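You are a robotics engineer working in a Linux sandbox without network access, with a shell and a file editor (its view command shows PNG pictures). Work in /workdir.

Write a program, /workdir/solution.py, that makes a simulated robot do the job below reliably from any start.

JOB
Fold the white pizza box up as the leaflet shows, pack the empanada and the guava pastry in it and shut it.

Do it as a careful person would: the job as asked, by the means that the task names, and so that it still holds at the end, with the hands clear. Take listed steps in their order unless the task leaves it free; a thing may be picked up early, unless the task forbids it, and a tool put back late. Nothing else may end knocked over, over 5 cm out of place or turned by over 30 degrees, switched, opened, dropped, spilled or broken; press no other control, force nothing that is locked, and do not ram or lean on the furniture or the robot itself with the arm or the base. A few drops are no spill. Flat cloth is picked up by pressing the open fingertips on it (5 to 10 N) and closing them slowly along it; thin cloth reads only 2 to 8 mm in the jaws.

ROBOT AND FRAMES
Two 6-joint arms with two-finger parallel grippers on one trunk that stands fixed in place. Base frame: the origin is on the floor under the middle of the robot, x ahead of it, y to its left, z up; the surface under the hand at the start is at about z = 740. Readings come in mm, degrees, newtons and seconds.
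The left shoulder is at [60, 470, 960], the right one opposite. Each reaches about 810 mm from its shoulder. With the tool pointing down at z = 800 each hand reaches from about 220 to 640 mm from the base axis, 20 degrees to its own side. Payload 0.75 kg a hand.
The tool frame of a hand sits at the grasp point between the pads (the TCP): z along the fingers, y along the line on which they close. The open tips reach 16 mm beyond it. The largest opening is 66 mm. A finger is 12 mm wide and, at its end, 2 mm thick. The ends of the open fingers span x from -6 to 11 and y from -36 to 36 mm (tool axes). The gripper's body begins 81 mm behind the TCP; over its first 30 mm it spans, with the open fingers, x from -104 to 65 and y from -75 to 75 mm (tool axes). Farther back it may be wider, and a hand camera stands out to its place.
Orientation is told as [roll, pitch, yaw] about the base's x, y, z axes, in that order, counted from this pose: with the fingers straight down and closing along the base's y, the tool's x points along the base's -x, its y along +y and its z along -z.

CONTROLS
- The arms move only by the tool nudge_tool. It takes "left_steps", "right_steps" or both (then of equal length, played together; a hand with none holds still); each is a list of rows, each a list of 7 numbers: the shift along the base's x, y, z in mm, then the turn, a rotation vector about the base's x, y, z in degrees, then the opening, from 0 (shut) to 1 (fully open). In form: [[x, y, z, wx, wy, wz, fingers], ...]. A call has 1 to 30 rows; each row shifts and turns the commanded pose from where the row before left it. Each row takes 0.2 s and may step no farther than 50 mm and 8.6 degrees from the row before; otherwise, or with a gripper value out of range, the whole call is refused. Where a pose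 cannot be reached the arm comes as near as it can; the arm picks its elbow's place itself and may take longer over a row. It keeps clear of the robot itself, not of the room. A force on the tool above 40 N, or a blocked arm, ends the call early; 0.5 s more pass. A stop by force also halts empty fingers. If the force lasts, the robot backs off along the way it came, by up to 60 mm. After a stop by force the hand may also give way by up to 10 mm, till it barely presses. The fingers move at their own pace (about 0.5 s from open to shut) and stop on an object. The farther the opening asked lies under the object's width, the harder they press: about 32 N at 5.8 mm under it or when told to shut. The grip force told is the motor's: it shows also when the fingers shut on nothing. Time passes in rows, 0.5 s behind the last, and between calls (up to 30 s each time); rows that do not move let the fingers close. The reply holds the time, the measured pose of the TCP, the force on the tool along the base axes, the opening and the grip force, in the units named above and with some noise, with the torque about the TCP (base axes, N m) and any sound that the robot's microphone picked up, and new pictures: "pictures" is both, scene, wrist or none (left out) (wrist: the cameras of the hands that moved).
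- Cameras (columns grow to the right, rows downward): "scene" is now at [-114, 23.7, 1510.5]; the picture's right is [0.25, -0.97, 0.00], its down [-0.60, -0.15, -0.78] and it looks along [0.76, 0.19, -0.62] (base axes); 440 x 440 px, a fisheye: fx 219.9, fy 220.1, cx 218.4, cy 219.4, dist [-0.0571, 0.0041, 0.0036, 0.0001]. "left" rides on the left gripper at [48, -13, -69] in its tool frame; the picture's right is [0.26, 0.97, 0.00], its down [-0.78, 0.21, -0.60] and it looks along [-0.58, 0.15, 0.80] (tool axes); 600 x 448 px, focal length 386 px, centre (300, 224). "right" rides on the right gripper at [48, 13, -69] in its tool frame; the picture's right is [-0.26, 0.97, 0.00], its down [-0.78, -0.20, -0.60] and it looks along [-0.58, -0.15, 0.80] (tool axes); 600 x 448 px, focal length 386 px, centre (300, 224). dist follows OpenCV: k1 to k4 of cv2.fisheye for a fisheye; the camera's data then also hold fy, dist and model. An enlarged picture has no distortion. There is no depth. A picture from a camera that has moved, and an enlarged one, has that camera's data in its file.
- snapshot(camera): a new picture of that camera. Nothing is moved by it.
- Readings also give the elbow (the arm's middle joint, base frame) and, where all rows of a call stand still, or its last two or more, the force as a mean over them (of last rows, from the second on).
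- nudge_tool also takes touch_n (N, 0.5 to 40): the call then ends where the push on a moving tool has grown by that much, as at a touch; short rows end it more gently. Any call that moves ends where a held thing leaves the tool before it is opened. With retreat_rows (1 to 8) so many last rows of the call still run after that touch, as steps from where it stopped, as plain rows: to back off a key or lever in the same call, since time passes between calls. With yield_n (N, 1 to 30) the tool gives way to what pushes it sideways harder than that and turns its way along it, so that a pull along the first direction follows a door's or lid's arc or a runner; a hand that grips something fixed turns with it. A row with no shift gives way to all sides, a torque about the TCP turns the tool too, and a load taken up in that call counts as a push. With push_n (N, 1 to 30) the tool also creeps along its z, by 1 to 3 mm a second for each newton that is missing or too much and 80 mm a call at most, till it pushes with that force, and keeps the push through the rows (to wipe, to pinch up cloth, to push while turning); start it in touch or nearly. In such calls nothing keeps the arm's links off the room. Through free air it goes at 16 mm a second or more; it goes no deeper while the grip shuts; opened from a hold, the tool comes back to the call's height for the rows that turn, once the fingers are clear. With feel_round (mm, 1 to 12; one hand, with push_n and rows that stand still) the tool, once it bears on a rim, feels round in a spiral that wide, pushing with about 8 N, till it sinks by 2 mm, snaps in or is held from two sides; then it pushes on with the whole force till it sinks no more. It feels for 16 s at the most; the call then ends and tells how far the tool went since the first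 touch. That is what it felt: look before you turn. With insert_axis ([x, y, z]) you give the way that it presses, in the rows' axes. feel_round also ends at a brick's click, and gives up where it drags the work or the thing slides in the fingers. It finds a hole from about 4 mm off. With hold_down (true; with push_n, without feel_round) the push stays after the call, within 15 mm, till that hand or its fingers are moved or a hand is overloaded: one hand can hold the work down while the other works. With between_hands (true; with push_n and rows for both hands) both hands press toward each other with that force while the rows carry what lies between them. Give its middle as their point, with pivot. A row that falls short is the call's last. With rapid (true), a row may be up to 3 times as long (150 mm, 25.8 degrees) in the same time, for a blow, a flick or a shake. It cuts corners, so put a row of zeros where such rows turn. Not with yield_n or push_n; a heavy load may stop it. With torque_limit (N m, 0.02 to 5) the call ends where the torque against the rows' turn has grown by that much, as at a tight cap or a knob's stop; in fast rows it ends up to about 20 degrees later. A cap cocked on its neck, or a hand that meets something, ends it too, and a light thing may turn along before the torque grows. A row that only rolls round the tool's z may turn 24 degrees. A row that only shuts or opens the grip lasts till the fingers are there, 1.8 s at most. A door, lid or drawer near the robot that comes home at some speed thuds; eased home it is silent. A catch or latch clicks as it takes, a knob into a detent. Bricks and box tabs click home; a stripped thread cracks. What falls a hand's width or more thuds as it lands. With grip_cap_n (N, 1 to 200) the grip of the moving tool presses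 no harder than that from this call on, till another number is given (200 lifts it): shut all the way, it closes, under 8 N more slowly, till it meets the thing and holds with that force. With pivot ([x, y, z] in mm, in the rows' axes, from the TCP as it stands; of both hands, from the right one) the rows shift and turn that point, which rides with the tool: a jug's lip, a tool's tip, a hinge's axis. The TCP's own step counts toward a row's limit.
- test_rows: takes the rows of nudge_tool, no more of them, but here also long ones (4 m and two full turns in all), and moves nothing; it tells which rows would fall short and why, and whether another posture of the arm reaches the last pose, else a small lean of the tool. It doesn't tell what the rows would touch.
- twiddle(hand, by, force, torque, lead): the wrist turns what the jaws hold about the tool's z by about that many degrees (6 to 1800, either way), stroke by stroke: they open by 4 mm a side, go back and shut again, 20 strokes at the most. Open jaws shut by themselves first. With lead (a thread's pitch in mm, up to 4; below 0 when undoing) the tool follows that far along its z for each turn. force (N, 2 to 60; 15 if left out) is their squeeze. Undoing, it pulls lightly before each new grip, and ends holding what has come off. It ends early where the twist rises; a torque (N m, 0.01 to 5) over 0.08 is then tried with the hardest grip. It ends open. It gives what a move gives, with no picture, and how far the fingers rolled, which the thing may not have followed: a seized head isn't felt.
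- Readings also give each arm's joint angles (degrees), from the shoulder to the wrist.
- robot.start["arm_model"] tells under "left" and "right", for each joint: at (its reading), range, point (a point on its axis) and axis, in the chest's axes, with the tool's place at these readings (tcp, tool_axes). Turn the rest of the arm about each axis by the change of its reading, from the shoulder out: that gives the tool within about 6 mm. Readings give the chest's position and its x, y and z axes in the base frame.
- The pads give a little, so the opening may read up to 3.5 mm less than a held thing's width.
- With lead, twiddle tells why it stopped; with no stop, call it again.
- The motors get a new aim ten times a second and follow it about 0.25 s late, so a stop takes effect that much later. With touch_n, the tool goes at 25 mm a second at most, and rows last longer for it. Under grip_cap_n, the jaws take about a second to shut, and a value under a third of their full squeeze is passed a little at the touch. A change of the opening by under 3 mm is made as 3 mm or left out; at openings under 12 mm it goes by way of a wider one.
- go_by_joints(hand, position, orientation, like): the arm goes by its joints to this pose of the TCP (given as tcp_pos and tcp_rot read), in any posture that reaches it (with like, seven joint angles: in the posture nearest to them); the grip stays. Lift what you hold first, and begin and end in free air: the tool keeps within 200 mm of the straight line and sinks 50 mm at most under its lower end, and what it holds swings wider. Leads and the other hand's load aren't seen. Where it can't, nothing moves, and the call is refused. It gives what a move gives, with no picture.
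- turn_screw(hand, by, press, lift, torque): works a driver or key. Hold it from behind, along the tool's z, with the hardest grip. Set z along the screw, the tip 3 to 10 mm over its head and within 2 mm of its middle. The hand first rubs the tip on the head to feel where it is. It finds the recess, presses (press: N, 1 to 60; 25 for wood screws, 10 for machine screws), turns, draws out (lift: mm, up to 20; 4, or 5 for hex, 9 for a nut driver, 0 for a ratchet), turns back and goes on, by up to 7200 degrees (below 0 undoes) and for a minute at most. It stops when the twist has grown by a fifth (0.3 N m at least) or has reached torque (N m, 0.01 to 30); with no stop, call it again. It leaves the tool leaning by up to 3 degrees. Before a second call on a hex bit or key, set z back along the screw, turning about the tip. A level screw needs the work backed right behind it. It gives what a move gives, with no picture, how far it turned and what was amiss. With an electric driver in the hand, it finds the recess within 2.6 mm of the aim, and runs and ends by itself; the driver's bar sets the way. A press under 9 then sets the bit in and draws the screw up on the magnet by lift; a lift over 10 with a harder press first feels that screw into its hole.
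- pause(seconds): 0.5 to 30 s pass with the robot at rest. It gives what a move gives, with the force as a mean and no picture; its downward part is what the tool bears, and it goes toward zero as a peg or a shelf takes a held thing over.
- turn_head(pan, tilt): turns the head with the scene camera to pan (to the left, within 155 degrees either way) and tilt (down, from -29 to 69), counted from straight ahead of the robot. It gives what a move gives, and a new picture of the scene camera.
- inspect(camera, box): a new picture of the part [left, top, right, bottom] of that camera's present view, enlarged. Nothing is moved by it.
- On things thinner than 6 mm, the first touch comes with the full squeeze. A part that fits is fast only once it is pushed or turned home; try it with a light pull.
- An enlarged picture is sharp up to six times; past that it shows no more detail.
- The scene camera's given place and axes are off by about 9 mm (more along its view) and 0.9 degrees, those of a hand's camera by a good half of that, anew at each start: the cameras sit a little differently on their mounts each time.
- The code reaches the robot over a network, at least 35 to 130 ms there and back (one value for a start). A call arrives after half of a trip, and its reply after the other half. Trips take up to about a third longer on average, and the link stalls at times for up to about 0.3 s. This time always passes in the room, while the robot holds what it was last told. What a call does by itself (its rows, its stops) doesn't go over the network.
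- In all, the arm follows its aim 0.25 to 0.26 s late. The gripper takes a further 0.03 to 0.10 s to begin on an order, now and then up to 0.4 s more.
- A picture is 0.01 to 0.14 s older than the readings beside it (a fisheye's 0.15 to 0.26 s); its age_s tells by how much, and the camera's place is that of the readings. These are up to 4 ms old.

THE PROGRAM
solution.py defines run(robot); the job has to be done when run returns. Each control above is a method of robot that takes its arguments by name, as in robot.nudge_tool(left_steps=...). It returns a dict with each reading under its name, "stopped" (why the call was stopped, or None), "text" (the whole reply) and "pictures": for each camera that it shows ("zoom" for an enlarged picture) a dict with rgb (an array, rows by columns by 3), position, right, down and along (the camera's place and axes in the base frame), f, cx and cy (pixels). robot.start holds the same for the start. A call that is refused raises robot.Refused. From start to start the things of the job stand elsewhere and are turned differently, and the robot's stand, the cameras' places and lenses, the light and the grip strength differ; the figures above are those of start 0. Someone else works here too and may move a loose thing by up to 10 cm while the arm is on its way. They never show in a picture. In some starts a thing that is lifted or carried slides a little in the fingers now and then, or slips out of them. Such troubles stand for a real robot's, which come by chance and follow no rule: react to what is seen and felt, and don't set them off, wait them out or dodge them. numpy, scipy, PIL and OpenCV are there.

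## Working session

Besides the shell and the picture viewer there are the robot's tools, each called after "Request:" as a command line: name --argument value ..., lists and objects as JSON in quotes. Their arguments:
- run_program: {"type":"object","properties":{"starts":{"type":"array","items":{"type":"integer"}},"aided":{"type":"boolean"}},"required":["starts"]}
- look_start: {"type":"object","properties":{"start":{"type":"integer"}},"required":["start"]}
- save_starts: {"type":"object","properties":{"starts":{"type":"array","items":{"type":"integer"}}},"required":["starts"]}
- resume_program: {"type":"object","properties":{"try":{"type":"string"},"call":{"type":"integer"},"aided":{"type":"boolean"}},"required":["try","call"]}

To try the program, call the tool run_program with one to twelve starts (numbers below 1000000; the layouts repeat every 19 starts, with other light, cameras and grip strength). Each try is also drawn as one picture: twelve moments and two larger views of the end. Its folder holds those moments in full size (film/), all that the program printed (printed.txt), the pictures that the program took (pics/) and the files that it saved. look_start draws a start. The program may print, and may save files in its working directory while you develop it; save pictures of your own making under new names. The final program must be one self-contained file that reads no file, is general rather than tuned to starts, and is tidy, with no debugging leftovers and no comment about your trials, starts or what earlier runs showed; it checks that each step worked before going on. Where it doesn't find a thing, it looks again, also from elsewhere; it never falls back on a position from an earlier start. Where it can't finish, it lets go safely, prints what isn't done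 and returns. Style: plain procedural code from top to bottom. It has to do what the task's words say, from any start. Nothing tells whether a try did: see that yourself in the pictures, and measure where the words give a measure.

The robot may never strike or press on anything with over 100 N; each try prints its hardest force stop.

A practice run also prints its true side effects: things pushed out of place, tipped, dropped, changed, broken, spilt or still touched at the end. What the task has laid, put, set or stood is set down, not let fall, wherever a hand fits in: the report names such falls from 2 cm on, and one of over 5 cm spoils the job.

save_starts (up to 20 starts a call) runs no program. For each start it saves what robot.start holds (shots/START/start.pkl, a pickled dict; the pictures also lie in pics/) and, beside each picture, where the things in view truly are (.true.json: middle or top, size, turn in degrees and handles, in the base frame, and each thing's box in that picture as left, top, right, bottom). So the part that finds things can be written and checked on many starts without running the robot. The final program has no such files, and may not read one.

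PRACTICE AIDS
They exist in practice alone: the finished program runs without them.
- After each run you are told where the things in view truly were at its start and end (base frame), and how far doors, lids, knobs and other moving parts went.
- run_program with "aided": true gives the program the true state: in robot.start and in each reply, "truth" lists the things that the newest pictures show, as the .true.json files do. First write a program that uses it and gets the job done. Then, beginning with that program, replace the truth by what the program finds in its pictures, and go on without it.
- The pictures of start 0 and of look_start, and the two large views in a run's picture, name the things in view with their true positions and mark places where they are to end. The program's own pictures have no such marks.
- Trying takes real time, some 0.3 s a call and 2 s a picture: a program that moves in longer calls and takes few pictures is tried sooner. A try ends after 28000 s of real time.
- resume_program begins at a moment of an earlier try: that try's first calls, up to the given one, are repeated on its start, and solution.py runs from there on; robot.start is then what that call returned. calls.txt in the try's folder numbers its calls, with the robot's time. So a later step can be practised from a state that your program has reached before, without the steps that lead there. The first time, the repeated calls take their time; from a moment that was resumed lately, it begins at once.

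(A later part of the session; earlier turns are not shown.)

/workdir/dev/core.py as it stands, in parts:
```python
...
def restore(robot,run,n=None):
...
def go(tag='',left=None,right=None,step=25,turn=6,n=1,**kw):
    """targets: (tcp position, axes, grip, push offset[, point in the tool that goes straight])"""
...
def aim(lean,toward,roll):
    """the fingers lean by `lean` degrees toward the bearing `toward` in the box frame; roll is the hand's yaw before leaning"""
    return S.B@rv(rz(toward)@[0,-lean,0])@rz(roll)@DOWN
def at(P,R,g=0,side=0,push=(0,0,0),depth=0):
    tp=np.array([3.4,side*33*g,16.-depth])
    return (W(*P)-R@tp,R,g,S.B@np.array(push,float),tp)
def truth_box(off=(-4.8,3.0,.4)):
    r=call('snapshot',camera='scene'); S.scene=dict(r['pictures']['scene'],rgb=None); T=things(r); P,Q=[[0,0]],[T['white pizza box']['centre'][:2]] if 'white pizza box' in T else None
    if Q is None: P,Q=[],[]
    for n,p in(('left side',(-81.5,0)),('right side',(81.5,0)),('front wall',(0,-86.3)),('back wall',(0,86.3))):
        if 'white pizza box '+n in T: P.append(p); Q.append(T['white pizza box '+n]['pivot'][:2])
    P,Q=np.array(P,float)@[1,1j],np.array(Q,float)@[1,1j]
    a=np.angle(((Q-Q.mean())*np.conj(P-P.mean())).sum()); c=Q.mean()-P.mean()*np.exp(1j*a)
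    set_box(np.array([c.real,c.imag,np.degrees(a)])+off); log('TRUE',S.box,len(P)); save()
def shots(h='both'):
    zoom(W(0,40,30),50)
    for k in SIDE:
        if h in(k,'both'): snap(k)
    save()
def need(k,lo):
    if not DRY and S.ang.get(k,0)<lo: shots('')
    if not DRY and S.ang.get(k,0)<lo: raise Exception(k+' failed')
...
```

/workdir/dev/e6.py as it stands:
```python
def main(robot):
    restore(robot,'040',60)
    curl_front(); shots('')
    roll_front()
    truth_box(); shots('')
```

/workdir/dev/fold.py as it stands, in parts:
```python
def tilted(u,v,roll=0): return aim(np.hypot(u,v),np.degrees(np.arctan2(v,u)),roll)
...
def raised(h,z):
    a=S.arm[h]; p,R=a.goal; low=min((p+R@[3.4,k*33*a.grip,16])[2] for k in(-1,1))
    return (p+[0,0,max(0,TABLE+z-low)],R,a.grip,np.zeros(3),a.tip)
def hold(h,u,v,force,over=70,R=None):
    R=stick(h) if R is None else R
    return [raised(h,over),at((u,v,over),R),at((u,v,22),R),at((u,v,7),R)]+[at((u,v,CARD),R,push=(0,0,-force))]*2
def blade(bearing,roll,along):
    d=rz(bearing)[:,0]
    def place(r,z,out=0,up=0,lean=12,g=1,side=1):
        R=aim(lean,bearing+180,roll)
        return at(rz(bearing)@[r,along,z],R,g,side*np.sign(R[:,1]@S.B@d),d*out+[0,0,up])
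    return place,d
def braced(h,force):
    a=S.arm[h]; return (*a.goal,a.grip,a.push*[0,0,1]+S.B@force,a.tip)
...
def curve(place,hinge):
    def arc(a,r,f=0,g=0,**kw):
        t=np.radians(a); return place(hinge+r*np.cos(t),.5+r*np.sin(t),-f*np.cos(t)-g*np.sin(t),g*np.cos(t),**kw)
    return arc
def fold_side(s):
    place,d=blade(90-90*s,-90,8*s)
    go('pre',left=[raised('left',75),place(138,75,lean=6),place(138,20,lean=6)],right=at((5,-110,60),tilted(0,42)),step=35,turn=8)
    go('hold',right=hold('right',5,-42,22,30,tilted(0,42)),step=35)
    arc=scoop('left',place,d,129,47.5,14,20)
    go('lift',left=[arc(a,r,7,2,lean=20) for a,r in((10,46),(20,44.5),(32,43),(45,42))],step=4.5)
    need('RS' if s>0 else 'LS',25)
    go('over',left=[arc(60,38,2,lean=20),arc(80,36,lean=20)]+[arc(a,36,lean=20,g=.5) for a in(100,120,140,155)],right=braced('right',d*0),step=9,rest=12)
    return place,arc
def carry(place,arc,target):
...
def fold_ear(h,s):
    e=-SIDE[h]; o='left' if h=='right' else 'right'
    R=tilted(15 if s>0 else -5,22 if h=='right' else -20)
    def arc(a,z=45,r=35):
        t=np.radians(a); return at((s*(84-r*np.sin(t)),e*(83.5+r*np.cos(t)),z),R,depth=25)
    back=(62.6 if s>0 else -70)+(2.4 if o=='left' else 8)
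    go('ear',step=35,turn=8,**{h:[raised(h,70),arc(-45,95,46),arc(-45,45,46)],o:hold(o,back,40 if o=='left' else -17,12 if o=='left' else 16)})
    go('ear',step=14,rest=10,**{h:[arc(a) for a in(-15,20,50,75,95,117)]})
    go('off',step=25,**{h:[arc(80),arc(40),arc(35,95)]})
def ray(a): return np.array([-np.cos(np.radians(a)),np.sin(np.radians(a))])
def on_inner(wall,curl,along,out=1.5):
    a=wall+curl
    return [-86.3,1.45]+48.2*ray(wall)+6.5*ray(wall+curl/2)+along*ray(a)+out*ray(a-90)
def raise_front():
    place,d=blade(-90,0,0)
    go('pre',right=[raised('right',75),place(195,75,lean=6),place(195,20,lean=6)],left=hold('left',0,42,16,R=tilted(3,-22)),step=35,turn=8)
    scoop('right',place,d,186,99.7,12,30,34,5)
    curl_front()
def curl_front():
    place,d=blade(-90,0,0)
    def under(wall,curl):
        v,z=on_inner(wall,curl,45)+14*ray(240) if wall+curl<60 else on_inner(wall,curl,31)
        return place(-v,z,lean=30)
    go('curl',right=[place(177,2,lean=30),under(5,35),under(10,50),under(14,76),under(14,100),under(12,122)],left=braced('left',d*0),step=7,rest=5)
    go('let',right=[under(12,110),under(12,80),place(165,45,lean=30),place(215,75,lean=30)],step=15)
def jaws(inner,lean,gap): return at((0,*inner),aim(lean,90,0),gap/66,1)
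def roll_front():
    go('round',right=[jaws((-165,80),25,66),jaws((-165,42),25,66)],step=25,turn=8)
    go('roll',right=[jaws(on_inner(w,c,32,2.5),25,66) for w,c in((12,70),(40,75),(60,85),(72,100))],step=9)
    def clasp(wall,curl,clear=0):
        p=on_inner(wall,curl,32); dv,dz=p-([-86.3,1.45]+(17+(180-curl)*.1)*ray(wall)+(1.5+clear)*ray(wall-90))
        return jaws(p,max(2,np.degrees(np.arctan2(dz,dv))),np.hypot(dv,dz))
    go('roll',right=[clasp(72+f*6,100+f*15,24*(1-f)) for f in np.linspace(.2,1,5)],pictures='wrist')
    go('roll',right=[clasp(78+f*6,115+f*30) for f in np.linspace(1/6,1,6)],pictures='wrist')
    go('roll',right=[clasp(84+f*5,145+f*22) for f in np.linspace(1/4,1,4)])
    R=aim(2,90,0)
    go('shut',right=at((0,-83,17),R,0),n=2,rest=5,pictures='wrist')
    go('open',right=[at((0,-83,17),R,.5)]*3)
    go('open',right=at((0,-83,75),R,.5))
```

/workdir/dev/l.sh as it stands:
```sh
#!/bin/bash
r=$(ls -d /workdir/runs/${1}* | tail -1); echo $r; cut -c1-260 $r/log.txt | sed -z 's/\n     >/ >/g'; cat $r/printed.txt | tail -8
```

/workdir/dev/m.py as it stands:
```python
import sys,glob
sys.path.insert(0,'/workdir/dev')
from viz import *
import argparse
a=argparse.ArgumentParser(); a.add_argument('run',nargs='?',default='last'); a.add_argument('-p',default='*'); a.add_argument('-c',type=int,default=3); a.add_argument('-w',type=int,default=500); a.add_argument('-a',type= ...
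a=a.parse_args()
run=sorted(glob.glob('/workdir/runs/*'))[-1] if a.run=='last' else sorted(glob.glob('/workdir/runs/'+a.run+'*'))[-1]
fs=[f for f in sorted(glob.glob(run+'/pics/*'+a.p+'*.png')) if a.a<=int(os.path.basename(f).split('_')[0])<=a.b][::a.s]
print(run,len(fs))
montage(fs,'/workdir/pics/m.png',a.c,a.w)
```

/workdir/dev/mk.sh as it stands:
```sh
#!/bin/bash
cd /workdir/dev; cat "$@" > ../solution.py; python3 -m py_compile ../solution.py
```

Request:
resume_program --try "040_start9" --call 60 --aided true

```text
start 9: the program ran to its end; ended at 156 s after 13 calls; force stops 0; side effects: takeout is still touched; picture: runs/042_start9/film.png
truly, at the start (base frame, mm): white pizza box middle [366.0, 150.0, 741.0], turned -13.0 degrees; empanada middle [306.0, -184.0, 755.0], turned -84.0 degrees; white pizza box inside top [367.0, 152.0, 743.0], turned -13.0 degrees; guava pastry middle [406.0, -183.0, 755.0], turned -94.0 degrees; small baking sheet middle [356.0, -184.0, 744.0], turned -90.0 degrees; white pizza box inner wall middle [330.0, -11.0, 741.0], turned to 0.0 degrees (shut 90.0, open 0.0); white pizza box wall top middle [336.0, 16.0, 741.0], turned to -0.0 degrees (shut 90.0, open 0.0); white pizza box front wall middle [342.0, 42.0, 741.0], turned to -0.0 degrees (shut 90.0, open 0.0); white pizza box right front ear middle [444.0, 17.0, 741.0], turned to -0.0 degrees (shut 90.0, open 0.0); white pizza box left side middle [263.0, 174.0, 741.0], turned to 0.0 degrees (shut 90.0, open 0.0); white pizza box left front ear middle [239.0, 64.0, 741.0], turned to -0.0 degrees (shut 90.0, open 0.0); white pizza box back wall middle [391.0, 258.0, 741.0], turned to -0.0 degrees (shut 90.0, open 0.0); white pizza box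 right side middle [469.0, 127.0, 741.0], turned to 0.0 degrees (shut 90.0, open 0.0); white pizza box left back ear middle [288.0, 281.0, 741.0], turned to 0.0 degrees (shut 90.0, open 0.0); white pizza box right back ear middle [494.0, 235.0, 741.0], turned to 0.0 degrees (shut 90.0, open 0.0); white pizza box lid middle [414.0, 361.0, 741.0], turned to 0.0 degrees (shut 90.0, open 0.0)
truly, at the end (base frame, mm): white pizza box middle [349.0, 107.0, 741.0], turned -1.0 degrees; empanada middle [306.0, -184.0, 755.0], turned -84.0 degrees; white pizza box inside top [349.0, 109.0, 743.0], turned -1.0 degrees; guava pastry middle [406.0, -183.0, 755.0], turned -94.0 degrees; white pizza box back wall middle [350.0, 218.0, 741.0], turned to 0.2 degrees (shut 90.0, open 0.0); white pizza box right back ear middle [415.0, 195.0, 773.0], turned to 76.8 degrees (shut 90.0, open 0.0); white pizza box inner wall middle [347.0, -27.0, 775.0], turned to 11.3 degrees (shut 90.0, open 0.0); white pizza box left back ear middle [286.0, 197.0, 772.0], turned to 76.3 degrees (shut 90.0, open 0.0); white pizza box right front ear middle [411.0, 15.0, 774.0], turned to 75.0 degrees (shut 90.0, open 0.0); white pizza box left front ear middle [285.0, 15.0, 773.0], turned to 70.6 degrees (shut 90.0, open 0.0); white pizza box front wall middle [347.0, -4.0, 743.0], turned to 3.6 degrees (shut 90.0, open 0.0); white pizza box wall top middle [347.0, -28.0, 748.0], turned to 79.1 degrees (shut 90.0, open 0.0); white pizza box right side middle [438.0, 106.0, 764.0], turned to 69.7 degrees (shut 90.0, open 0.0); white pizza box left side middle [260.0, 108.0, 765.0], turned to 72.9 degrees (shut 90.0, open 0.0); white pizza box lid middle [351.0, 323.0, 742.0], turned to -0.2 degrees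 (shut 90.0, open 0.0); white pizza box right lid wing middle [447.0, 325.0, 742.0], turned to 0.2 degrees (shut 90.0, open 0.0)
truly, parts that move: white pizza box inner wall turns from 90 (shut) to 0 (open) degrees: 0 at the start, 0 to 24 on the way, 11.3 at the end; white pizza box wall top turns from 90 (shut) to 0 (open) degrees: -0 at the start, -0 to 140 on the way, 79.1 at the end; white pizza box front wall turns from 90 (shut) to 0 (open) degrees: -0 at the start, -0 to 15.3 on the way, 3.6 at the end; white pizza box right front ear turns from 90 (shut) to 0 (open) degrees: -0 at the start, -0 to 96.2 on the way, 75 at the end; white pizza box left side turns from 90 (shut) to 0 (open) degrees: 0 at the start, 0 to 72.9 on the way, 72.9 at the end; white pizza box left front ear turns from 90 (shut) to 0 (open) degrees: -0 at the start, -0 to 96.3 on the way, 70.6 at the end; white pizza box back wall turns from 90 (shut) to 0 (open) degrees: -0 at the start, -0 to 0.2 on the way, 0.2 at the end; white pizza box right side turns from 90 (shut) to 0 (open) degrees: 0 at the start, 0 to 69.7 on the way, 69.7 at the end
```

```bash
cd /workdir; dev/l.sh; python3 dev/m.py -c 3 -w 520
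```

```text
/workdir/runs/042_start9
61 curl l at -1.1,43.6,3.3 err -1.1,1.6,0.4 F 1,2,23 w0 r363 
61 curl r at 1.8,-116.7,39.4 err 1.8,-1.8,-1.6 F -8,-13,4 w66 r486  > RFE=76 FW=15 WT=91 IW=24
62 let r at 0.7,-214.0,76.7 err 0.7,1.0,1.7 F 7,8,-5 w66 r414  > RFE=75 FW=5.2 WT=46 IW=12
64 round r at 0.8,-165.4,42.7 err 0.8,-0.4,0.7 F 3,1,3 w66 r415 
65 roll r at 2.1,-67.8,59.4 err 2.1,-1.4,-0.3 F -7,-13,4 w66 r492  > WT=89 IW=20
66 roll r at 2.7,-61.4,47.7 err 2.7,-1.3,0.2 F -7,-11,5 w40 r479  > LFE=95 RFE=95 FW=6.7 WT=134
67 roll r at 3.0,-63.3,29.7 err 3.0,-0.0,0.9 F -6,-13,4 w27 r537  > LFE=96 RFE=96 FW=4.7 WT=137
68 roll r at 2.6,-71.3,21.4 err 2.6,0.2,1.6 F -8,-15,5 w16 r576  > LFE=96 RFE=96 FW=3.1 WT=140
69 shut r at -0.7,-83.0,15.0 err -0.7,0.0,-2.0 F 10,17,-4 w0 r572  > LFE=71 RFE=75 WT=79 IW=11
70 open r at -0.6,-84.8,14.2 err -0.6,-1.8,-2.8 F 3,6,-2 w33 r571 
71 open r at 1.0,-83.7,73.2 err 1.0,-0.7,-1.8 F -0,-0,-5 w33 r576 
TRUE [343.8 110.   -0.5] 5
/workdir/runs/042_start9 6
```

```bash
cd /workdir/dev; python3 - <<'E'
s=open('fold.py').read()
i=s.index('def curl_front')
s=s[:i]+'''def on_front(wall,along,out=1.5): return [-86.3,1.45]+along*ray(wall)+out*ray(wall-90)
def prong(p,lean,gap=66): return at((0,*p),aim(lean,90,0),gap/66,-1)
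def curl_front():
    def under(wall,curl): return prong(on_inner(wall,curl,45)+14*ray(240) if wall+curl<60 else on_inner(wall,curl,31),30)
    go('curl',right=[prong((-177,2),30),under(8,35),under(18,45),under(28,62),under(30,85),under(24,110),under(16,130),under(12,150)],left=braced('left',np.zeros(3)),step=7,rest=8)
    go('let',right=[under(14,125),under(14,90),prong((-160,40),35),prong((-155,4),45),prong((-130,3),45)],step=15)
    go('up',right=[prong(on_front(w,42,2.5),45) for w in(15,30,45,60,75,88)],step=10,rest=5,pictures='wrist')
def roll_front():
    go('back',right=[prong(on_front(65,42),48),prong(on_front(35,42),55),prong(on_front(35,23,3),55)],step=15,pictures='wrist')
    go('up',right=[prong(on_front(w,22),55) for w in(45,65,85)],step=6,pictures='wrist')
    def clasp(wall,curl):
        p=on_front(wall,22); dv,dz=on_inner(wall,curl,29)-p
        return prong(p,max(2,np.degrees(np.arctan2(dz,dv))),np.hypot(dv,dz))
    go('roll',right=[prong(on_front(85,22),54,g) for g in(62,58,54)]+[clasp(85,c) for c in np.arange(75,116,8)],pictures='wrist')
    go('roll',right=[clasp(85+f*3,115+f*32) for f in np.linspace(1/6,1,6)],pictures='wrist')
    go('roll',right=[clasp(88+f*2,147+f*20) for f in np.linspace(1/4,1,4)])
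    R=aim(2,90,0)
    go('shut',right=at((0,-83,21),R,0),n=2,rest=5,pictures='wrist')
    go('open',right=[at((0,-83,21),R,.5)]*3)
    go('open',right=at((0,-83,75),R,.5))
'''
open('fold.py','w').write(s)
E
sed -i "s/curl_front(); shots('')/curl_front()/" e6.py; ./mk.sh core.py see.py cal.py fold.py e6.py; python3 dry.py 600 v
```

```text
  0.0 curl    n25  gap  62  | l r363 pl95 st181 lo64 q[ 40  29 118  43  22   2] | r r493 pl100 st176 lo64 q[54 42 82 31 35 31]
  7.8 let     n11  gap  67  | r r488 pl100 st172 lo42 q[ 48  41  99  84  28 -25]
 10.6 up      n10  gap  58  | r r465 pl100 st174 lo49 q[52 39 91 68 28 -5]
 14.2 back    n6   gap  67  | r r455 pl100 st171 lo33 q[ 48  43 100 103  34 -43]
 16.0 up      n5   gap  73  | r r446 pl100 st172 lo37 q[ 49  42  97 100  33 -38]
 17.6 roll    n9   gap  76  | r r485 pl100 st173 lo38 q[53 43 85 42 30 21]
 20.0 roll    n6   gap  36  | r r544 pl100 st180 lo78 q[58 51 63  8 55 54]
 21.8 roll    n4   gap  17  | r r575 pl100 st184 lo102 q[60 58 48  1 72 59]
 23.2 shut    n2   gap  19  | r r573 pl100 st184 lo99 q[60 58 50  1 70 59]
 25.2 open    n3   gap  20  | r r572 pl100 st184 lo99 q[60 58 50  1 70 59]
 26.4 open    n3   gap  26  | r r576 pl103 st190 lo117 q[60 54 48  1 77 59]
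time 27.599999999999998
```

Request:
resume_program --try "040_start9" --call 60 --aided true

```text
start 9: the program ran to its end; ended at 162 s after 12 calls; force stops 0; side effects: takeout is still touched; takeout inner is still touched; picture: runs/043_start9/film.png
truly, at the start (base frame, mm): white pizza box middle [366.0, 150.0, 741.0], turned -13.0 degrees; empanada middle [306.0, -184.0, 755.0], turned -84.0 degrees; white pizza box inside top [367.0, 152.0, 743.0], turned -13.0 degrees; guava pastry middle [406.0, -183.0, 755.0], turned -94.0 degrees; small baking sheet middle [356.0, -184.0, 744.0], turned -90.0 degrees; white pizza box inner wall middle [330.0, -11.0, 741.0], turned to 0.0 degrees (shut 90.0, open 0.0); white pizza box wall top middle [336.0, 16.0, 741.0], turned to -0.0 degrees (shut 90.0, open 0.0); white pizza box front wall middle [342.0, 42.0, 741.0], turned to -0.0 degrees (shut 90.0, open 0.0); white pizza box right front ear middle [444.0, 17.0, 741.0], turned to -0.0 degrees (shut 90.0, open 0.0); white pizza box left side middle [263.0, 174.0, 741.0], turned to 0.0 degrees (shut 90.0, open 0.0); white pizza box left front ear middle [239.0, 64.0, 741.0], turned to -0.0 degrees (shut 90.0, open 0.0); white pizza box back wall middle [391.0, 258.0, 741.0], turned to -0.0 degrees (shut 90.0, open 0.0); white pizza box right side middle [469.0, 127.0, 741.0], turned to 0.0 degrees (shut 90.0, open 0.0); white pizza box left back ear middle [288.0, 281.0, 741.0], turned to 0.0 degrees (shut 90.0, open 0.0); white pizza box right back ear middle [494.0, 235.0, 741.0], turned to 0.0 degrees (shut 90.0, open 0.0); white pizza box lid middle [414.0, 361.0, 741.0], turned to 0.0 degrees (shut 90.0, open 0.0)
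truly, at the end (base frame, mm): white pizza box middle [349.0, 108.0, 741.0], turned -1.0 degrees; empanada middle [306.0, -184.0, 755.0], turned -84.0 degrees; white pizza box inside top [349.0, 110.0, 743.0], turned -1.0 degrees; guava pastry middle [406.0, -183.0, 755.0], turned -94.0 degrees; white pizza box inner wall middle [347.0, 9.0, 812.0], turned to 44.1 degrees (shut 90.0, open 0.0); white pizza box back wall middle [351.0, 219.0, 742.0], turned to 0.4 degrees (shut 90.0, open 0.0); white pizza box front wall middle [347.0, 10.0, 763.0], turned to 63.1 degrees (shut 90.0, open 0.0); white pizza box right front ear middle [411.0, 17.0, 774.0], turned to 77.8 degrees (shut 90.0, open 0.0); white pizza box right side middle [439.0, 106.0, 764.0], turned to 68.6 degrees (shut 90.0, open 0.0); white pizza box left side middle [260.0, 109.0, 764.0], turned to 70.6 degrees (shut 90.0, open 0.0); white pizza box lid middle [353.0, 324.0, 742.0], turned to -0.5 degrees (shut 90.0, open 0.0); white pizza box right lid wing middle [448.0, 326.0, 742.0], turned to 0.2 degrees (shut 90.0, open 0.0); white pizza box left lid wing middle [257.0, 329.0, 742.0], turned to 0.3 degrees (shut 90.0, open 0.0); small baking sheet middle [356.0, -184.0, 744.0], turned -90.0 degrees; white pizza box lid flap middle [354.0, 425.0, 742.0], turned to 0.5 degrees (shut 90.0, open 0.0); pizza box leaflet middle [715.0, 100.0, 873.0], turned -88.0 degrees
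truly, parts that move: white pizza box inner wall turns from 90 (shut) to 0 (open) degrees: 0 at the start, 0 to 83 on the way, 44.1 at the end; white pizza box wall top turns from 90 (shut) to 0 (open) degrees: -0 at the start, -0 to 14.9 on the way, 12 at the end; white pizza box front wall turns from 90 (shut) to 0 (open) degrees: -0 at the start, -0 to 86.1 on the way, 63.1 at the end; white pizza box right front ear turns from 90 (shut) to 0 (open) degrees: -0 at the start, -0 to 87.1 on the way, 77.8 at the end; white pizza box left side turns from 90 (shut) to 0 (open) degrees: 0 at the start, 0 to 72.6 on the way, 70.6 at the end; white pizza box left front ear turns from 90 (shut) to 0 (open) degrees: -0 at the start, -0 to 70.6 on the way, 70.6 at the end; white pizza box back wall turns from 90 (shut) to 0 (open) degrees: -0 at the start, -0 to 0.5 on the way, 0.4 at the end; white pizza box right side turns from 90 (shut) to 0 (open) degrees: 0 at the start, 0 to 69.7 on the way, 68.6 at the end
```

```bash
cd /workdir; dev/l.sh; python3 dev/m.py -c 4 -w 420
```

```text
/workdir/runs/043_start9
62 curl l at -0.9,43.7,3.1 err -0.9,1.7,0.2 F -0,2,23 w0 r363 
62 curl r at 3.8,-95.5,46.2 err 3.8,9.2,17.2 F -4,-6,14 w65 r496  > LS=71 RFE=86 FW=82 WT=12 IW=12
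63 let r at -0.8,-129.9,2.4 err -0.8,0.1,-0.6 F -6,-7,4 w66 r436  > RFE=75 FW=43
64 up r at 1.4,-91.8,41.4 err 1.4,-1.6,-1.9 F -6,-9,3 w66 r466  > FW=86
65 back r at -0.3,-106.4,12.5 err -0.3,0.5,0.3 F -6,-6,4 w66 r434  > FW=45
66 up r at -0.2,-92.3,20.9 err -0.2,-2.5,-2.4 F -7,-13,6 w66 r445  > FW=79
67 roll r at 5.7,-98.7,19.8 err 5.7,-9.0,-3.4 F -8,-22,9 w43 r484  > FW=55 WT=14 IW=66 box=(351,110,741,0,0)
68 roll r at 6.4,-91.8,22.7 err 6.4,-3.3,-0.7 F -3,-10,-0 w39 r544  > FW=67 WT=4.8 IW=83
69 roll r at 3.3,-89.9,23.2 err 3.3,-2.1,-0.3 F 4,4,-0 w38 r574  > FW=72 WT=8.5 IW=79 box=(350,108,742,-1,0)
70 shut r at 3.2,-82.6,22.7 err 3.2,0.4,1.7 F 7,12,1 w38 r573  > box=(349,108,741,-1,0)
71 open r at 3.2,-83.0,22.5 err 3.2,0.0,1.5 F 7,7,1 w38 r572  > FW=71 WT=10 IW=78
   text: ['stopped in row 3 (right hand): the held thing left the tool; the commanded pose is now the measured one']
72 open r at 1.4,-84.7,73.1 err 0.0,0.0,0.0 F -8,-12,-1 w32 r576 STOP > FW=63 WT=12 IW=44
CRASH Exception('stopped') [('run', 177), ('main', 429), ('roll_front', 425), ('go', 126)]
/workdir/runs/043_start9 6
```

View /workdir/pics/m.png

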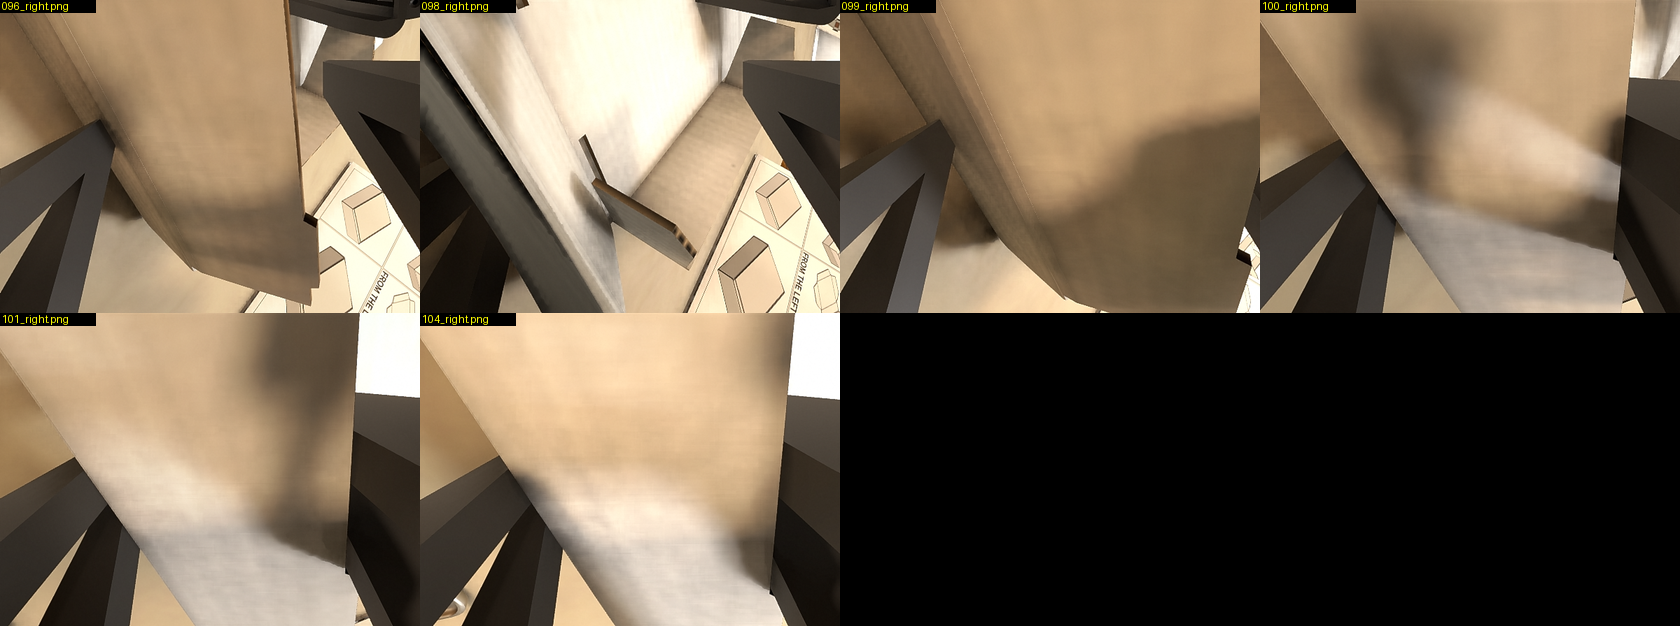

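```bash
cd /workdir/dev; python3 - <<'E'
s=open('fold.py').read()
i=s.index('def curl_front')
s=s[:i]+'''def jaws(inner,lean,gap): return at((0,*inner),aim(lean,90,0),gap/66,1)
def curl_front():
    def under(wall,curl): return prong(on_inner(wall,curl,45)+10*ray(240) if wall+curl<60 else on_inner(wall,curl,35),30)
    go('curl',right=[prong((-178,2),30),under(8,35),under(17,40),under(30,43),under(45,46),under(65,48),under(82,50)],left=braced('left',np.zeros(3)),step=10,rest=3)
    go('let',right=[under(62,36),prong((-160,68),30),jaws((-168,100),32,66),jaws((-160,66),32,66)],step=20)
def roll_front():
    go('roll',right=[jaws(on_inner(w,c,33,2.5),32,66) for w,c in((45,23),(62,28),(72,40),(76,55))],step=9)
    go('roll',right=[jaws(on_inner(w,c,33,2),32,66) for w,c in((77,75),(78,100))],step=7)
    def clasp(wall,curl,clear=0):
        p=on_inner(wall,curl,33); dv,dz=p-on_front(wall,19,1.5+clear)
        return jaws(p,max(2,np.degrees(np.arctan2(dz,dv))),np.hypot(dv,dz))
    go('roll',right=[clasp(78+f*2,100+f*15,20*(1-f)) for f in np.linspace(.2,1,5)],pictures='wrist')
    go('roll',right=[clasp(80+f*5,115+f*30) for f in np.linspace(1/6,1,6)],pictures='wrist')
    go('roll',right=[clasp(85+f*4,145+f*22) for f in np.linspace(1/4,1,4)])
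    R=aim(2,90,0)
    go('shut',right=at((0,-83,17),R,0),n=2,rest=5,pictures='wrist')
    go('open',right=[at((0,-83,17),R,.5)]*3)
    go('open',right=at((0,-83,75),R,.5))
'''
open('fold.py','w').write(s)
E
./mk.sh core.py see.py cal.py fold.py e6.py; python3 dry.py 600 v
```

```text
  0.0 curl    n21  gap  19  | l r363 pl95 st181 lo64 q[ 40  29 118  43  22   2] | r r527 pl100 st176 lo64 q[56 42 71 23 44 43]
  5.4 let     n11  gap  38  | r r511 pl103 st184 lo91 q[ 44  29 108  51  29   1]
  8.2 roll    n12  gap  89  | r r466 pl103 st185 lo93 q[52 36 91 38 33 23]
 11.2 roll    n6   gap  76  | r r479 pl101 st182 lo82 q[53 41 87 38 31 23]
 13.0 roll    n5   gap  81  | r r474 pl100 st177 lo63 q[52 43 88 54 28  8]
 14.6 roll    n6   gap  41  | r r536 pl100 st178 lo69 q[57 50 67 10 51 52]
 16.4 roll    n4   gap  16  | r r576 pl100 st183 lo97 q[60 59 48  1 71 59]
 17.8 shut    n2   gap  19  | r r573 pl100 st183 lo95 q[60 58 50  1 70 59]
 19.8 open    n3   gap  21  | r r572 pl100 st183 lo95 q[60 58 50  1 70 59]
 21.0 open    n3   gap  25  | r r576 pl102 st189 lo114 q[60 54 48  1 77 59]
time 22.2
```

Request:
resume_program --try "040_start9" --call 60 --aided true

```text
start 9: the program ran to its end; ended at 155 s after 12 calls; force stops 0; side effects: takeout is still touched; takeout inner is still touched; picture: runs/044_start9/film.png
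truly, at the start (base frame, mm): white pizza box middle [366.0, 150.0, 741.0], turned -13.0 degrees; empanada middle [306.0, -184.0, 755.0], turned -84.0 degrees; white pizza box inside top [367.0, 152.0, 743.0], turned -13.0 degrees; guava pastry middle [406.0, -183.0, 755.0], turned -94.0 degrees; small baking sheet middle [356.0, -184.0, 744.0], turned -90.0 degrees; white pizza box inner wall middle [330.0, -11.0, 741.0], turned to 0.0 degrees (shut 90.0, open 0.0); white pizza box wall top middle [336.0, 16.0, 741.0], turned to -0.0 degrees (shut 90.0, open 0.0); white pizza box front wall middle [342.0, 42.0, 741.0], turned to -0.0 degrees (shut 90.0, open 0.0); white pizza box right front ear middle [444.0, 17.0, 741.0], turned to -0.0 degrees (shut 90.0, open 0.0); white pizza box left side middle [263.0, 174.0, 741.0], turned to 0.0 degrees (shut 90.0, open 0.0); white pizza box left front ear middle [239.0, 64.0, 741.0], turned to -0.0 degrees (shut 90.0, open 0.0); white pizza box back wall middle [391.0, 258.0, 741.0], turned to -0.0 degrees (shut 90.0, open 0.0); white pizza box right side middle [469.0, 127.0, 741.0], turned to 0.0 degrees (shut 90.0, open 0.0); white pizza box left back ear middle [288.0, 281.0, 741.0], turned to 0.0 degrees (shut 90.0, open 0.0); white pizza box right back ear middle [494.0, 235.0, 741.0], turned to 0.0 degrees (shut 90.0, open 0.0); white pizza box lid middle [414.0, 361.0, 741.0], turned to 0.0 degrees (shut 90.0, open 0.0)
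truly, at the end (base frame, mm): white pizza box middle [349.0, 108.0, 741.0], turned 0.0 degrees; empanada middle [306.0, -184.0, 755.0], turned -84.0 degrees; white pizza box inside top [349.0, 109.0, 743.0], turned 0.0 degrees; guava pastry middle [406.0, -183.0, 755.0], turned -94.0 degrees; white pizza box inner wall middle [349.0, 32.0, 808.0], turned to 37.3 degrees (shut 90.0, open 0.0); white pizza box wall top middle [348.0, 11.0, 792.0], turned to 31.0 degrees (shut 90.0, open 0.0); white pizza box back wall middle [350.0, 218.0, 742.0], turned to 0.3 degrees (shut 90.0, open 0.0); white pizza box front wall middle [348.0, 16.0, 765.0], turned to 77.1 degrees (shut 90.0, open 0.0); white pizza box right back ear middle [411.0, 196.0, 771.0], turned to 76.8 degrees (shut 90.0, open 0.0); white pizza box left back ear middle [290.0, 198.0, 770.0], turned to 76.3 degrees (shut 90.0, open 0.0); white pizza box left front ear middle [291.0, 23.0, 771.0], turned to 86.3 degrees (shut 90.0, open 0.0); white pizza box right side middle [436.0, 107.0, 765.0], turned to 76.5 degrees (shut 90.0, open 0.0); white pizza box left side middle [263.0, 108.0, 765.0], turned to 78.7 degrees (shut 90.0, open 0.0); white pizza box lid middle [351.0, 324.0, 742.0], turned to -0.3 degrees (shut 90.0, open 0.0); white pizza box right lid wing middle [447.0, 326.0, 742.0], turned to 0.2 degrees (shut 90.0, open 0.0); white pizza box left lid wing middle [255.0, 328.0, 742.0], turned to 0.3 degrees (shut 90.0, open 0.0)
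truly, parts that move: white pizza box inner wall turns from 90 (shut) to 0 (open) degrees: 0 at the start, 0 to 47 on the way, 37.3 at the end; white pizza box wall top turns from 90 (shut) to 0 (open) degrees: -0 at the start, -0 to 44.8 on the way, 31 at the end; white pizza box front wall turns from 90 (shut) to 0 (open) degrees: -0 at the start, -0 to 95.7 on the way, 77.1 at the end; white pizza box right front ear turns from 90 (shut) to 0 (open) degrees: -0 at the start, -0 to 119.3 on the way, 119.3 at the end; white pizza box left side turns from 90 (shut) to 0 (open) degrees: 0 at the start, 0 to 78.7 on the way, 78.7 at the end; white pizza box left front ear turns from 90 (shut) to 0 (open) degrees: -0 at the start, -0 to 86.3 on the way, 86.3 at the end; white pizza box back wall turns from 90 (shut) to 0 (open) degrees: -0 at the start, -0 to 0.3 on the way, 0.3 at the end; white pizza box right side turns from 90 (shut) to 0 (open) degrees: 0 at the start, 0 to 78.3 on the way, 76.5 at the end
```

```bash
cd /workdir; dev/l.sh; python3 dev/m.py -c 3 -w 420
```

```text
/workdir/runs/044_start9
61 curl l at -1.1,43.6,3.3 err -1.1,1.6,0.4 F 1,2,23 w0 r363 
61 curl r at 1.8,-70.5,82.1 err 1.8,-1.7,-0.3 F -7,-12,2 w66 r527  > LS=72 RFE=91 FW=86 WT=22 IW=20
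62 let r at 1.7,-158.7,66.3 err 1.7,1.3,0.3 F -6,-6,3 w66 r405  > RFE=75 FW=42 WT=12 IW=12
63 roll r at 1.7,-77.0,81.1 err 1.7,-0.3,0.1 F -7,-9,3 w66 r466  > RFE=89 FW=86 WT=18 IW=16
64 roll r at 2.5,-55.1,65.9 err 2.5,4.3,9.0 F -6,-9,9 w66 r480  > LS=74 RS=73 RFE=110 FW=96 WT=30 IW=28
65 roll r at 2.5,-53.3,59.9 err 2.5,4.3,13.6 F -8,-13,16 w43 r476  > LS=76 RS=76 RFE=114 WT=36 IW=34
66 roll r at 4.3,-55.4,55.8 err 4.3,6.7,28.2 F -13,-25,25 w32 r537  > LS=77 RS=77 RFE=117 FW=95 WT=32 IW=47 box=(349,108,741,-1,0)
67 roll r at 5.9,-60.3,55.6 err 5.9,10.9,36.8 F -5,-7,17 w19 r575  > LS=78 RS=77 RFE=119 WT=36 IW=44 box=(349,108,741,0,0)
68 shut r at 6.6,-69.3,54.3 err 6.6,13.7,37.3 F 6,12,14 w0 r574  > RS=78 WT=40 IW=41
69 open r at 6.6,-68.0,56.4 err 6.6,15.0,39.4 F -2,-2,23 w32 r573  > FW=83 WT=45 IW=46
70 open r at 4.7,-84.5,75.3 err 4.7,-1.5,0.3 F -0,-2,-5 w33 r578  > RS=77 FW=77 WT=31 IW=38
TRUE [344.4 110.6  -0.1] 5 > LFE=86
/workdir/runs/044_start9 5
```

```bash
cd /workdir/dev; python3 - <<'E'
s=open('fold.py').read()
i=s.index('def prong')
s=s[:i]+'''def prong(p,lean,push=(0,0),gap=66,side=-1): return at((0,*p),aim(lean,90,0),gap/66,side,(0,*push))
def curl_front():
    def behind(wall,curl): return prong(on_inner(wall,curl,45)-[0,14] if wall+curl<90 else on_inner(wall,curl,31),3,(5,-1))
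    go('curl',right=[prong((-194,3),3),behind(2,20),behind(9,32),behind(13,48),behind(14,62),behind(14,78)],left=braced('left',np.zeros(3)),step=7)
    go('curl',right=[behind(13,100),behind(12,122)],step=7,rest=8)
    go('let',right=[behind(12,90),prong((-178,36),15),prong((-160,4),45),prong((-131,2),45,(3,0))],step=15,turn=8)
    go('up',right=[prong(on_front(w,43,2.5),45,-4*ray(w-90)) for w in(15,30,45,60,75,85)],step=10,rest=3)
def roll_front():
    def poke(wall,curl,force): return prong(on_inner(wall,curl,34,2),30,-force*ray(wall+curl-90),side=1)
    go('round',right=[prong(on_front(60,43),45),prong((-150,45),35),prong((-135,95),30,side=1),prong((-135,70),30,side=1)],step=20)
    go('roll',right=[poke(45,60,0),poke(58,75,2),poke(62,92,4)],step=8)
    go('roll',right=[poke(66,115,7)],step=6)
    def clasp(wall,curl,clear=0,push=(8,-7)):
        p=on_inner(wall,curl,34); dv,dz=p-on_front(wall,18,1.5+clear)
        return prong(p,max(2,np.degrees(np.arctan2(dz,dv))),push,np.hypot(dv,dz),1)
    go('roll',right=[clasp(66+f*8,115+f*12,14*(1-f),(0,-7)) for f in np.linspace(.25,1,4)],pictures='wrist')
    go('roll',right=[clasp(74+f*9,127+f*20) for f in np.linspace(1/5,1,5)],pictures='wrist')
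    go('roll',right=[clasp(83+f*6,147+f*20) for f in np.linspace(1/4,1,4)])
    R=aim(2,90,0)
    go('shut',right=at((0,-83,16),R,0,push=(0,6,-7)),n=2,rest=5,pictures='wrist')
    go('open',right=[at((0,-83,16),R,.5)]*3)
    go('open',right=at((0,-83,75),R,.5))
'''
open('fold.py','w').write(s)
E
./mk.sh core.py see.py cal.py fold.py e6.py; python3 dry.py 600 v
```

```text
  0.0 curl    n18  gap  50  | l r363 pl95 st181 lo64 q[ 40  29 118  43  22   2] | r r552 pl100 st177 lo72 q[58 50 60  2 68 58]
  4.2 curl    n4   gap  27  | r r571 pl104 st191 lo121 q[59 55 51  2 71 59]
  7.2 let     n12  gap  36  | r r563 pl100 st172 lo41 q[ 48  41  99  84  28 -26]
 10.2 up      n10  gap  60  | r r463 pl100 st174 lo49 q[51 39 92 68 28 -5]
 13.4 round   n9   gap  78  | r r450 pl103 st183 lo77 q[ 47  31 102  42  31  14]
 15.8 roll    n9   gap  90  | r r470 pl103 st186 lo97 q[52 38 90 35 33 26]
 18.2 roll    n3   gap  83  | r r477 pl101 st181 lo82 q[53 41 88 35 32 26]
 19.4 roll    n6   gap  87  | r r474 pl100 st175 lo50 q[52 43 88 53 28  9]
 21.2 roll    n5   gap  43  | r r533 pl100 st178 lo69 q[57 49 68 11 49 51]
 22.8 roll    n4   gap  16  | r r576 pl100 st183 lo96 q[60 59 48  1 71 59]
 24.2 shut    n2   gap  19  | r r573 pl100 st183 lo94 q[60 58 50  1 70 59]
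 26.2 open    n3   gap  21  | r r572 pl100 st183 lo94 q[60 58 50  1 70 59]
 27.4 open    n3   gap  25  | r r576 pl102 st189 lo114 q[60 54 48  1 77 59]
time 28.6
```

Request:
resume_program --try "040_start9" --call 60 --aided true

```text
start 9: the program ran to its end; ended at 155 s after 9 calls; force stops 1, the hardest at 40 N; side effects: takeout is still touched; takeout front is still touched; takeout inner is still touched; picture: runs/045_start9/film.png
truly, at the start (base frame, mm): white pizza box middle [366.0, 150.0, 741.0], turned -13.0 degrees; empanada middle [306.0, -184.0, 755.0], turned -84.0 degrees; white pizza box inside top [367.0, 152.0, 743.0], turned -13.0 degrees; guava pastry middle [406.0, -183.0, 755.0], turned -94.0 degrees; small baking sheet middle [356.0, -184.0, 744.0], turned -90.0 degrees; white pizza box inner wall middle [330.0, -11.0, 741.0], turned to 0.0 degrees (shut 90.0, open 0.0); white pizza box wall top middle [336.0, 16.0, 741.0], turned to -0.0 degrees (shut 90.0, open 0.0); white pizza box front wall middle [342.0, 42.0, 741.0], turned to -0.0 degrees (shut 90.0, open 0.0); white pizza box right front ear middle [444.0, 17.0, 741.0], turned to -0.0 degrees (shut 90.0, open 0.0); white pizza box left side middle [263.0, 174.0, 741.0], turned to 0.0 degrees (shut 90.0, open 0.0); white pizza box left front ear middle [239.0, 64.0, 741.0], turned to -0.0 degrees (shut 90.0, open 0.0); white pizza box back wall middle [391.0, 258.0, 741.0], turned to -0.0 degrees (shut 90.0, open 0.0); white pizza box right side middle [469.0, 127.0, 741.0], turned to 0.0 degrees (shut 90.0, open 0.0); white pizza box left back ear middle [288.0, 281.0, 741.0], turned to 0.0 degrees (shut 90.0, open 0.0); white pizza box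 right back ear middle [494.0, 235.0, 741.0], turned to 0.0 degrees (shut 90.0, open 0.0); white pizza box lid middle [414.0, 361.0, 741.0], turned to 0.0 degrees (shut 90.0, open 0.0)
truly, at the end (base frame, mm): white pizza box middle [351.0, 109.0, 741.0], turned 0.0 degrees; empanada middle [306.0, -184.0, 755.0], turned -84.0 degrees; white pizza box inside top [351.0, 111.0, 743.0], turned 0.0 degrees; guava pastry middle [406.0, -183.0, 755.0], turned -94.0 degrees; white pizza box wall top middle [351.0, 12.0, 789.0], turned to 74.9 degrees (shut 90.0, open 0.0); white pizza box inner wall middle [351.0, 39.0, 788.0], turned to 38.5 degrees (shut 90.0, open 0.0); white pizza box front wall middle [351.0, 16.0, 765.0], turned to 74.0 degrees (shut 90.0, open 0.0); white pizza box back wall middle [351.0, 220.0, 741.0], turned to 0.1 degrees (shut 90.0, open 0.0); white pizza box right back ear middle [405.0, 199.0, 764.0], turned to 76.8 degrees (shut 90.0, open 0.0); white pizza box right side middle [431.0, 109.0, 766.0], turned to 92.2 degrees (shut 90.0, open 0.0); white pizza box left side middle [269.0, 109.0, 766.0], turned to 89.0 degrees (shut 90.0, open 0.0); white pizza box lid middle [350.0, 325.0, 741.0], turned to -0.1 degrees (shut 90.0, open 0.0); white pizza box right lid wing middle [446.0, 329.0, 742.0], turned to 0.2 degrees (shut 90.0, open 0.0); white pizza box left lid wing middle [255.0, 328.0, 742.0], turned to 0.3 degrees (shut 90.0, open 0.0); small baking sheet middle [356.0, -184.0, 744.0], turned -90.0 degrees; white pizza box lid flap middle [350.0, 426.0, 742.0], turned to 0.5 degrees (shut 90.0, open 0.0)
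truly, parts that move: white pizza box inner wall turns from 90 (shut) to 0 (open) degrees: 0 at the start, 0 to 38.6 on the way, 38.5 at the end; white pizza box wall top turns from 90 (shut) to 0 (open) degrees: -0 at the start, -0 to 94.5 on the way, 74.9 at the end; white pizza box front wall turns from 90 (shut) to 0 (open) degrees: -0 at the start, -0 to 85.9 on the way, 74 at the end; white pizza box right front ear turns from 90 (shut) to 0 (open) degrees: -0 at the start, -0 to 108.2 on the way, 108.2 at the end; white pizza box left side turns from 90 (shut) to 0 (open) degrees: 0 at the start, 0 to 91 on the way, 89 at the end; white pizza box left front ear turns from 90 (shut) to 0 (open) degrees: -0 at the start, -0 to -0 on the way, -0 at the end; white pizza box back wall turns from 90 (shut) to 0 (open) degrees: -0 at the start, -0 to 0.2 on the way, 0.1 at the end; white pizza box right side turns from 90 (shut) to 0 (open) degrees: 0 at the start, 0 to 92.2 on the way, 92.2 at the end
```

```bash
cd /workdir; dev/l.sh; python3 dev/m.py -c 3 -w 420
```

```text
/workdir/runs/045_start9
61 curl l at -1.1,43.5,3.3 err -1.1,1.5,0.4 F -1,4,25 w0 r363 
61 curl r at -0.6,-137.8,48.6 err -0.6,-0.4,-0.8 F -8,-17,2 w66 r552  > FW=14 WT=51 IW=29
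62 curl r at -1.1,-115.1,40.8 err -1.1,-0.2,-0.2 F -7,-16,3 w66 r570  > RFE=75 FW=10 WT=94 IW=25
63 let r at 1.1,-133.1,0.4 err 1.1,-2.1,-1.6 F -5,-11,3 w66 r435  > FW=5.1 WT=50 IW=13
64 up r at 1.4,-92.3,44.4 err 1.4,0.3,0.3 F -5,-12,2 w66 r464  > LS=72 RFE=98 FW=86 WT=42 IW=12
65 round r at 1.0,-134.6,70.0 err 1.0,0.4,-0.0 F 2,1,4 w66 r427  > RFE=75 FW=42
66 roll r at 0.2,-75.6,66.8 err 0.2,1.6,-0.1 F -7,-8,7 w66 r471  > RS=70 RFE=88 FW=65 WT=67 IW=16
67 roll r at 0.1,-62.1,57.9 err 0.1,6.2,5.6 F -5,-5,12 w66 r479  > LS=79 RS=77 RFE=108 FW=75 WT=72 IW=20
68 roll r at 0.5,-63.6,44.4 err 0.5,-1.1,3.0 F -13,-21,20 w42 r474  > LS=91 RS=92 FW=72 WT=82 IW=31
   text: ['stopped in row 4 (right hand): the force on the tool passed its limit at 40 N (the readings are from after the stop); the commanded pose is now the measured one']
69 roll r at 3.8,-66.6,43.3 err 0.0,0.0,0.0 F 3,-1,8 w38 r492 STOP > LS=89 FW=74 WT=75 IW=39 box=(351,109,741,0,0)
CRASH Exception('stopped') [('run', 177), ('main', 432), ('roll_front', 423), ('go', 126)]
/workdir/runs/045_start9 2
```

View /workdir/pics/m.png

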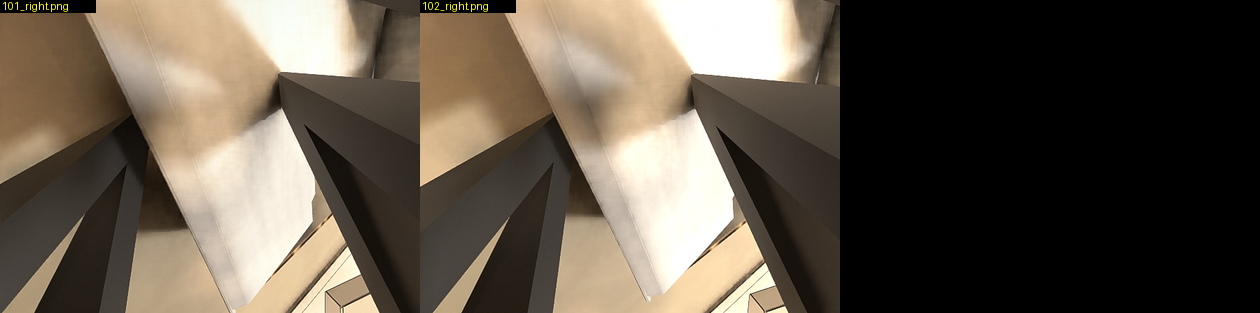

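```bash
cd /workdir/dev; python3 - <<'E'
s=open('fold.py').read()
s=s.replace("""    go('over',left=[arc(60,38,2,lean=20),arc(80,36,lean=20)]+[arc(a,36,lean=20,g=.5) for a in(100,120,140,155)],right=braced('right',d*0),step=9,rest=12)
    return place,arc""","""    go('over',left=[arc(60,38,2,lean=20),arc(80,36,lean=20)]+flatten(arc),right=braced('right',d*0),step=9,rest=20)
    return place,arc
def flatten(arc): return [arc(a,36,0,n,lean=20,g=.5) for a,n in((100,3),(120,4),(140,6),(155,8),(163,8))]
def repress(s):
    place,d=blade(90-90*s,-90,8*s); arc=curve(place,81.5)
    go('pre',left=[raised('left',75),place(115,75,lean=20,g=.5),arc(50,40,lean=20,g=.5)],right=at((5,-110,60),tilted(0,42)),step=35,turn=8)
    go('hold',right=hold('right',5,-42,14,30,tilted(0,42)),step=35)
    go('over',left=[arc(80,36,lean=20,g=.5)]+flatten(arc),step=9,rest=20)
    go('off',left=[arc(130,36,lean=20,g=.5),arc(100,38,lean=20,g=.5),arc(60,42,g=.5),place(112,70,g=.5)],right=[raised('right',20),at((5,-130,70),tilted(0,42))],step=25)""")
s=s.replace("""    def arc(a,r,f=0,g=0,**kw):
        t=np.radians(a); return place(hinge+r*np.cos(t),.5+r*np.sin(t),-f*np.cos(t)-g*np.sin(t),g*np.cos(t),**kw)""","""    def arc(a,r,f=0,n=0,**kw):
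        t=np.radians(a); return place(hinge+r*np.cos(t),.5+r*np.sin(t),-f*np.cos(t)-n*np.sin(t),n*np.cos(t),**kw)""")
s=s.replace("back=(62.6 if s>0 else -70)+(2.4 if o=='left' else 8)","back=(56 if s>0 else -60)+(2.4 if o=='left' else 8)")
s=s.replace("arc(-45,95,46),arc(-45,45,46)","arc(-55,95,46),arc(-55,45,46)")
s=s.replace("for a in(-15,20,50,75,95,117)]","for a in(-25,0,20,50,75)+((93,) if h=='right' else (95,112))]")
s=s.replace("go('ear',step=14,rest=10,","go('ear',step=14,rest=4,")
s=s.replace("[arc(80),arc(40),arc(35,95)]","[arc(65),arc(30),arc(25,95)]")
open('fold.py','w').write(s)
E
grep -n "g=.5" fold.py | head -3
cat > e6.py <<'E'
def main(robot):
    restore(robot,'025',24)
    truth_box()
    carry(*fold_side(-1),[345,115,0])
    truth_box()
    repress(1)
    for h,s,k in(('right',1,'RFE'),('right',-1,'LFE'),('left',-1,'LBE'),('left',1,'RBE')):
        fold_ear(h,s); need(k,40)
    truth_box()
    raise_front(); shots('')
    roll_front()
    truth_box(); shots('')
E
./mk.sh core.py see.py cal.py fold.py e6.py; python3 dry.py 600
```

```text
44:def flatten(arc): return [arc(a,36,0,n,lean=20,g=.5) for a,n in((100,3),(120,4),(140,6),(155,8),(163,8))]
47:    go('pre',left=[raised('left',75),place(115,75,lean=20,g=.5),arc(50,40,lean=20,g=.5)],right=at((5,-110,60),tilted(0,42)),step=35,turn=8)
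49:    go('over',left=[arc(80,36,lean=20,g=.5)]+flatten(arc),step=9,rest=20)
 13.8 out     n5   gap  30  | l r390 pl2! st264 lo83 q[ 64  25 120 -37  31   4]
 15.4 down    n1   gap  60  | l r353 pl0! st282 lo77 q[ 63  26 120 -38  30   6]
 16.2 push    n3   gap  51  | l r357 pl4! st272 lo77 q[ 62  26 119 -37  30   4]
 20.0 over    n12  gap  12! | l r392 pl40 st222 lo81 q[ 53  30 111 -32  31 -10] | r r558 pl157 st109 lo25 q[51 62 57 47 35 18]
 29.2 pinch   n7   gap  11! | l r399 pl45 st251 lo98 q[ 52  28 109  -4  41 -35] | r r557 pl157 st112 lo33 q[45 42 84 55 35  4]
 37.6 hold    n8   gap  11! | r r498 pl104 st162 lo25 q[54 51 81 64 26  0]
 39.8 over    n12  gap   7! | l r566 pl160 st96 lo82 q[ 42  49  71  14  75 -53]
 47.4 off     n10  gap   8! | l r555 pl176 st111 lo99 q[ 39  49  59   8  82 -52] | r r496 pl104 st168 lo42 q[ 47  33 102  67  30  -9]
 59.2 ear     n13  gap  61  | l r426 pl37 st135 lo74 q[ 49  25 124  26  19  26] | r r507 pl5! st156 lo81 q[66 36 97 27 31 45]
 67.4 ear     n10  gap  53  | l r342 pl6! st251 lo84 q[ 45  14 141  53  22  -5] | r r519 pl29 st249 lo54 q[67 50 74  1 29 67]
time 125.80000000000003
```

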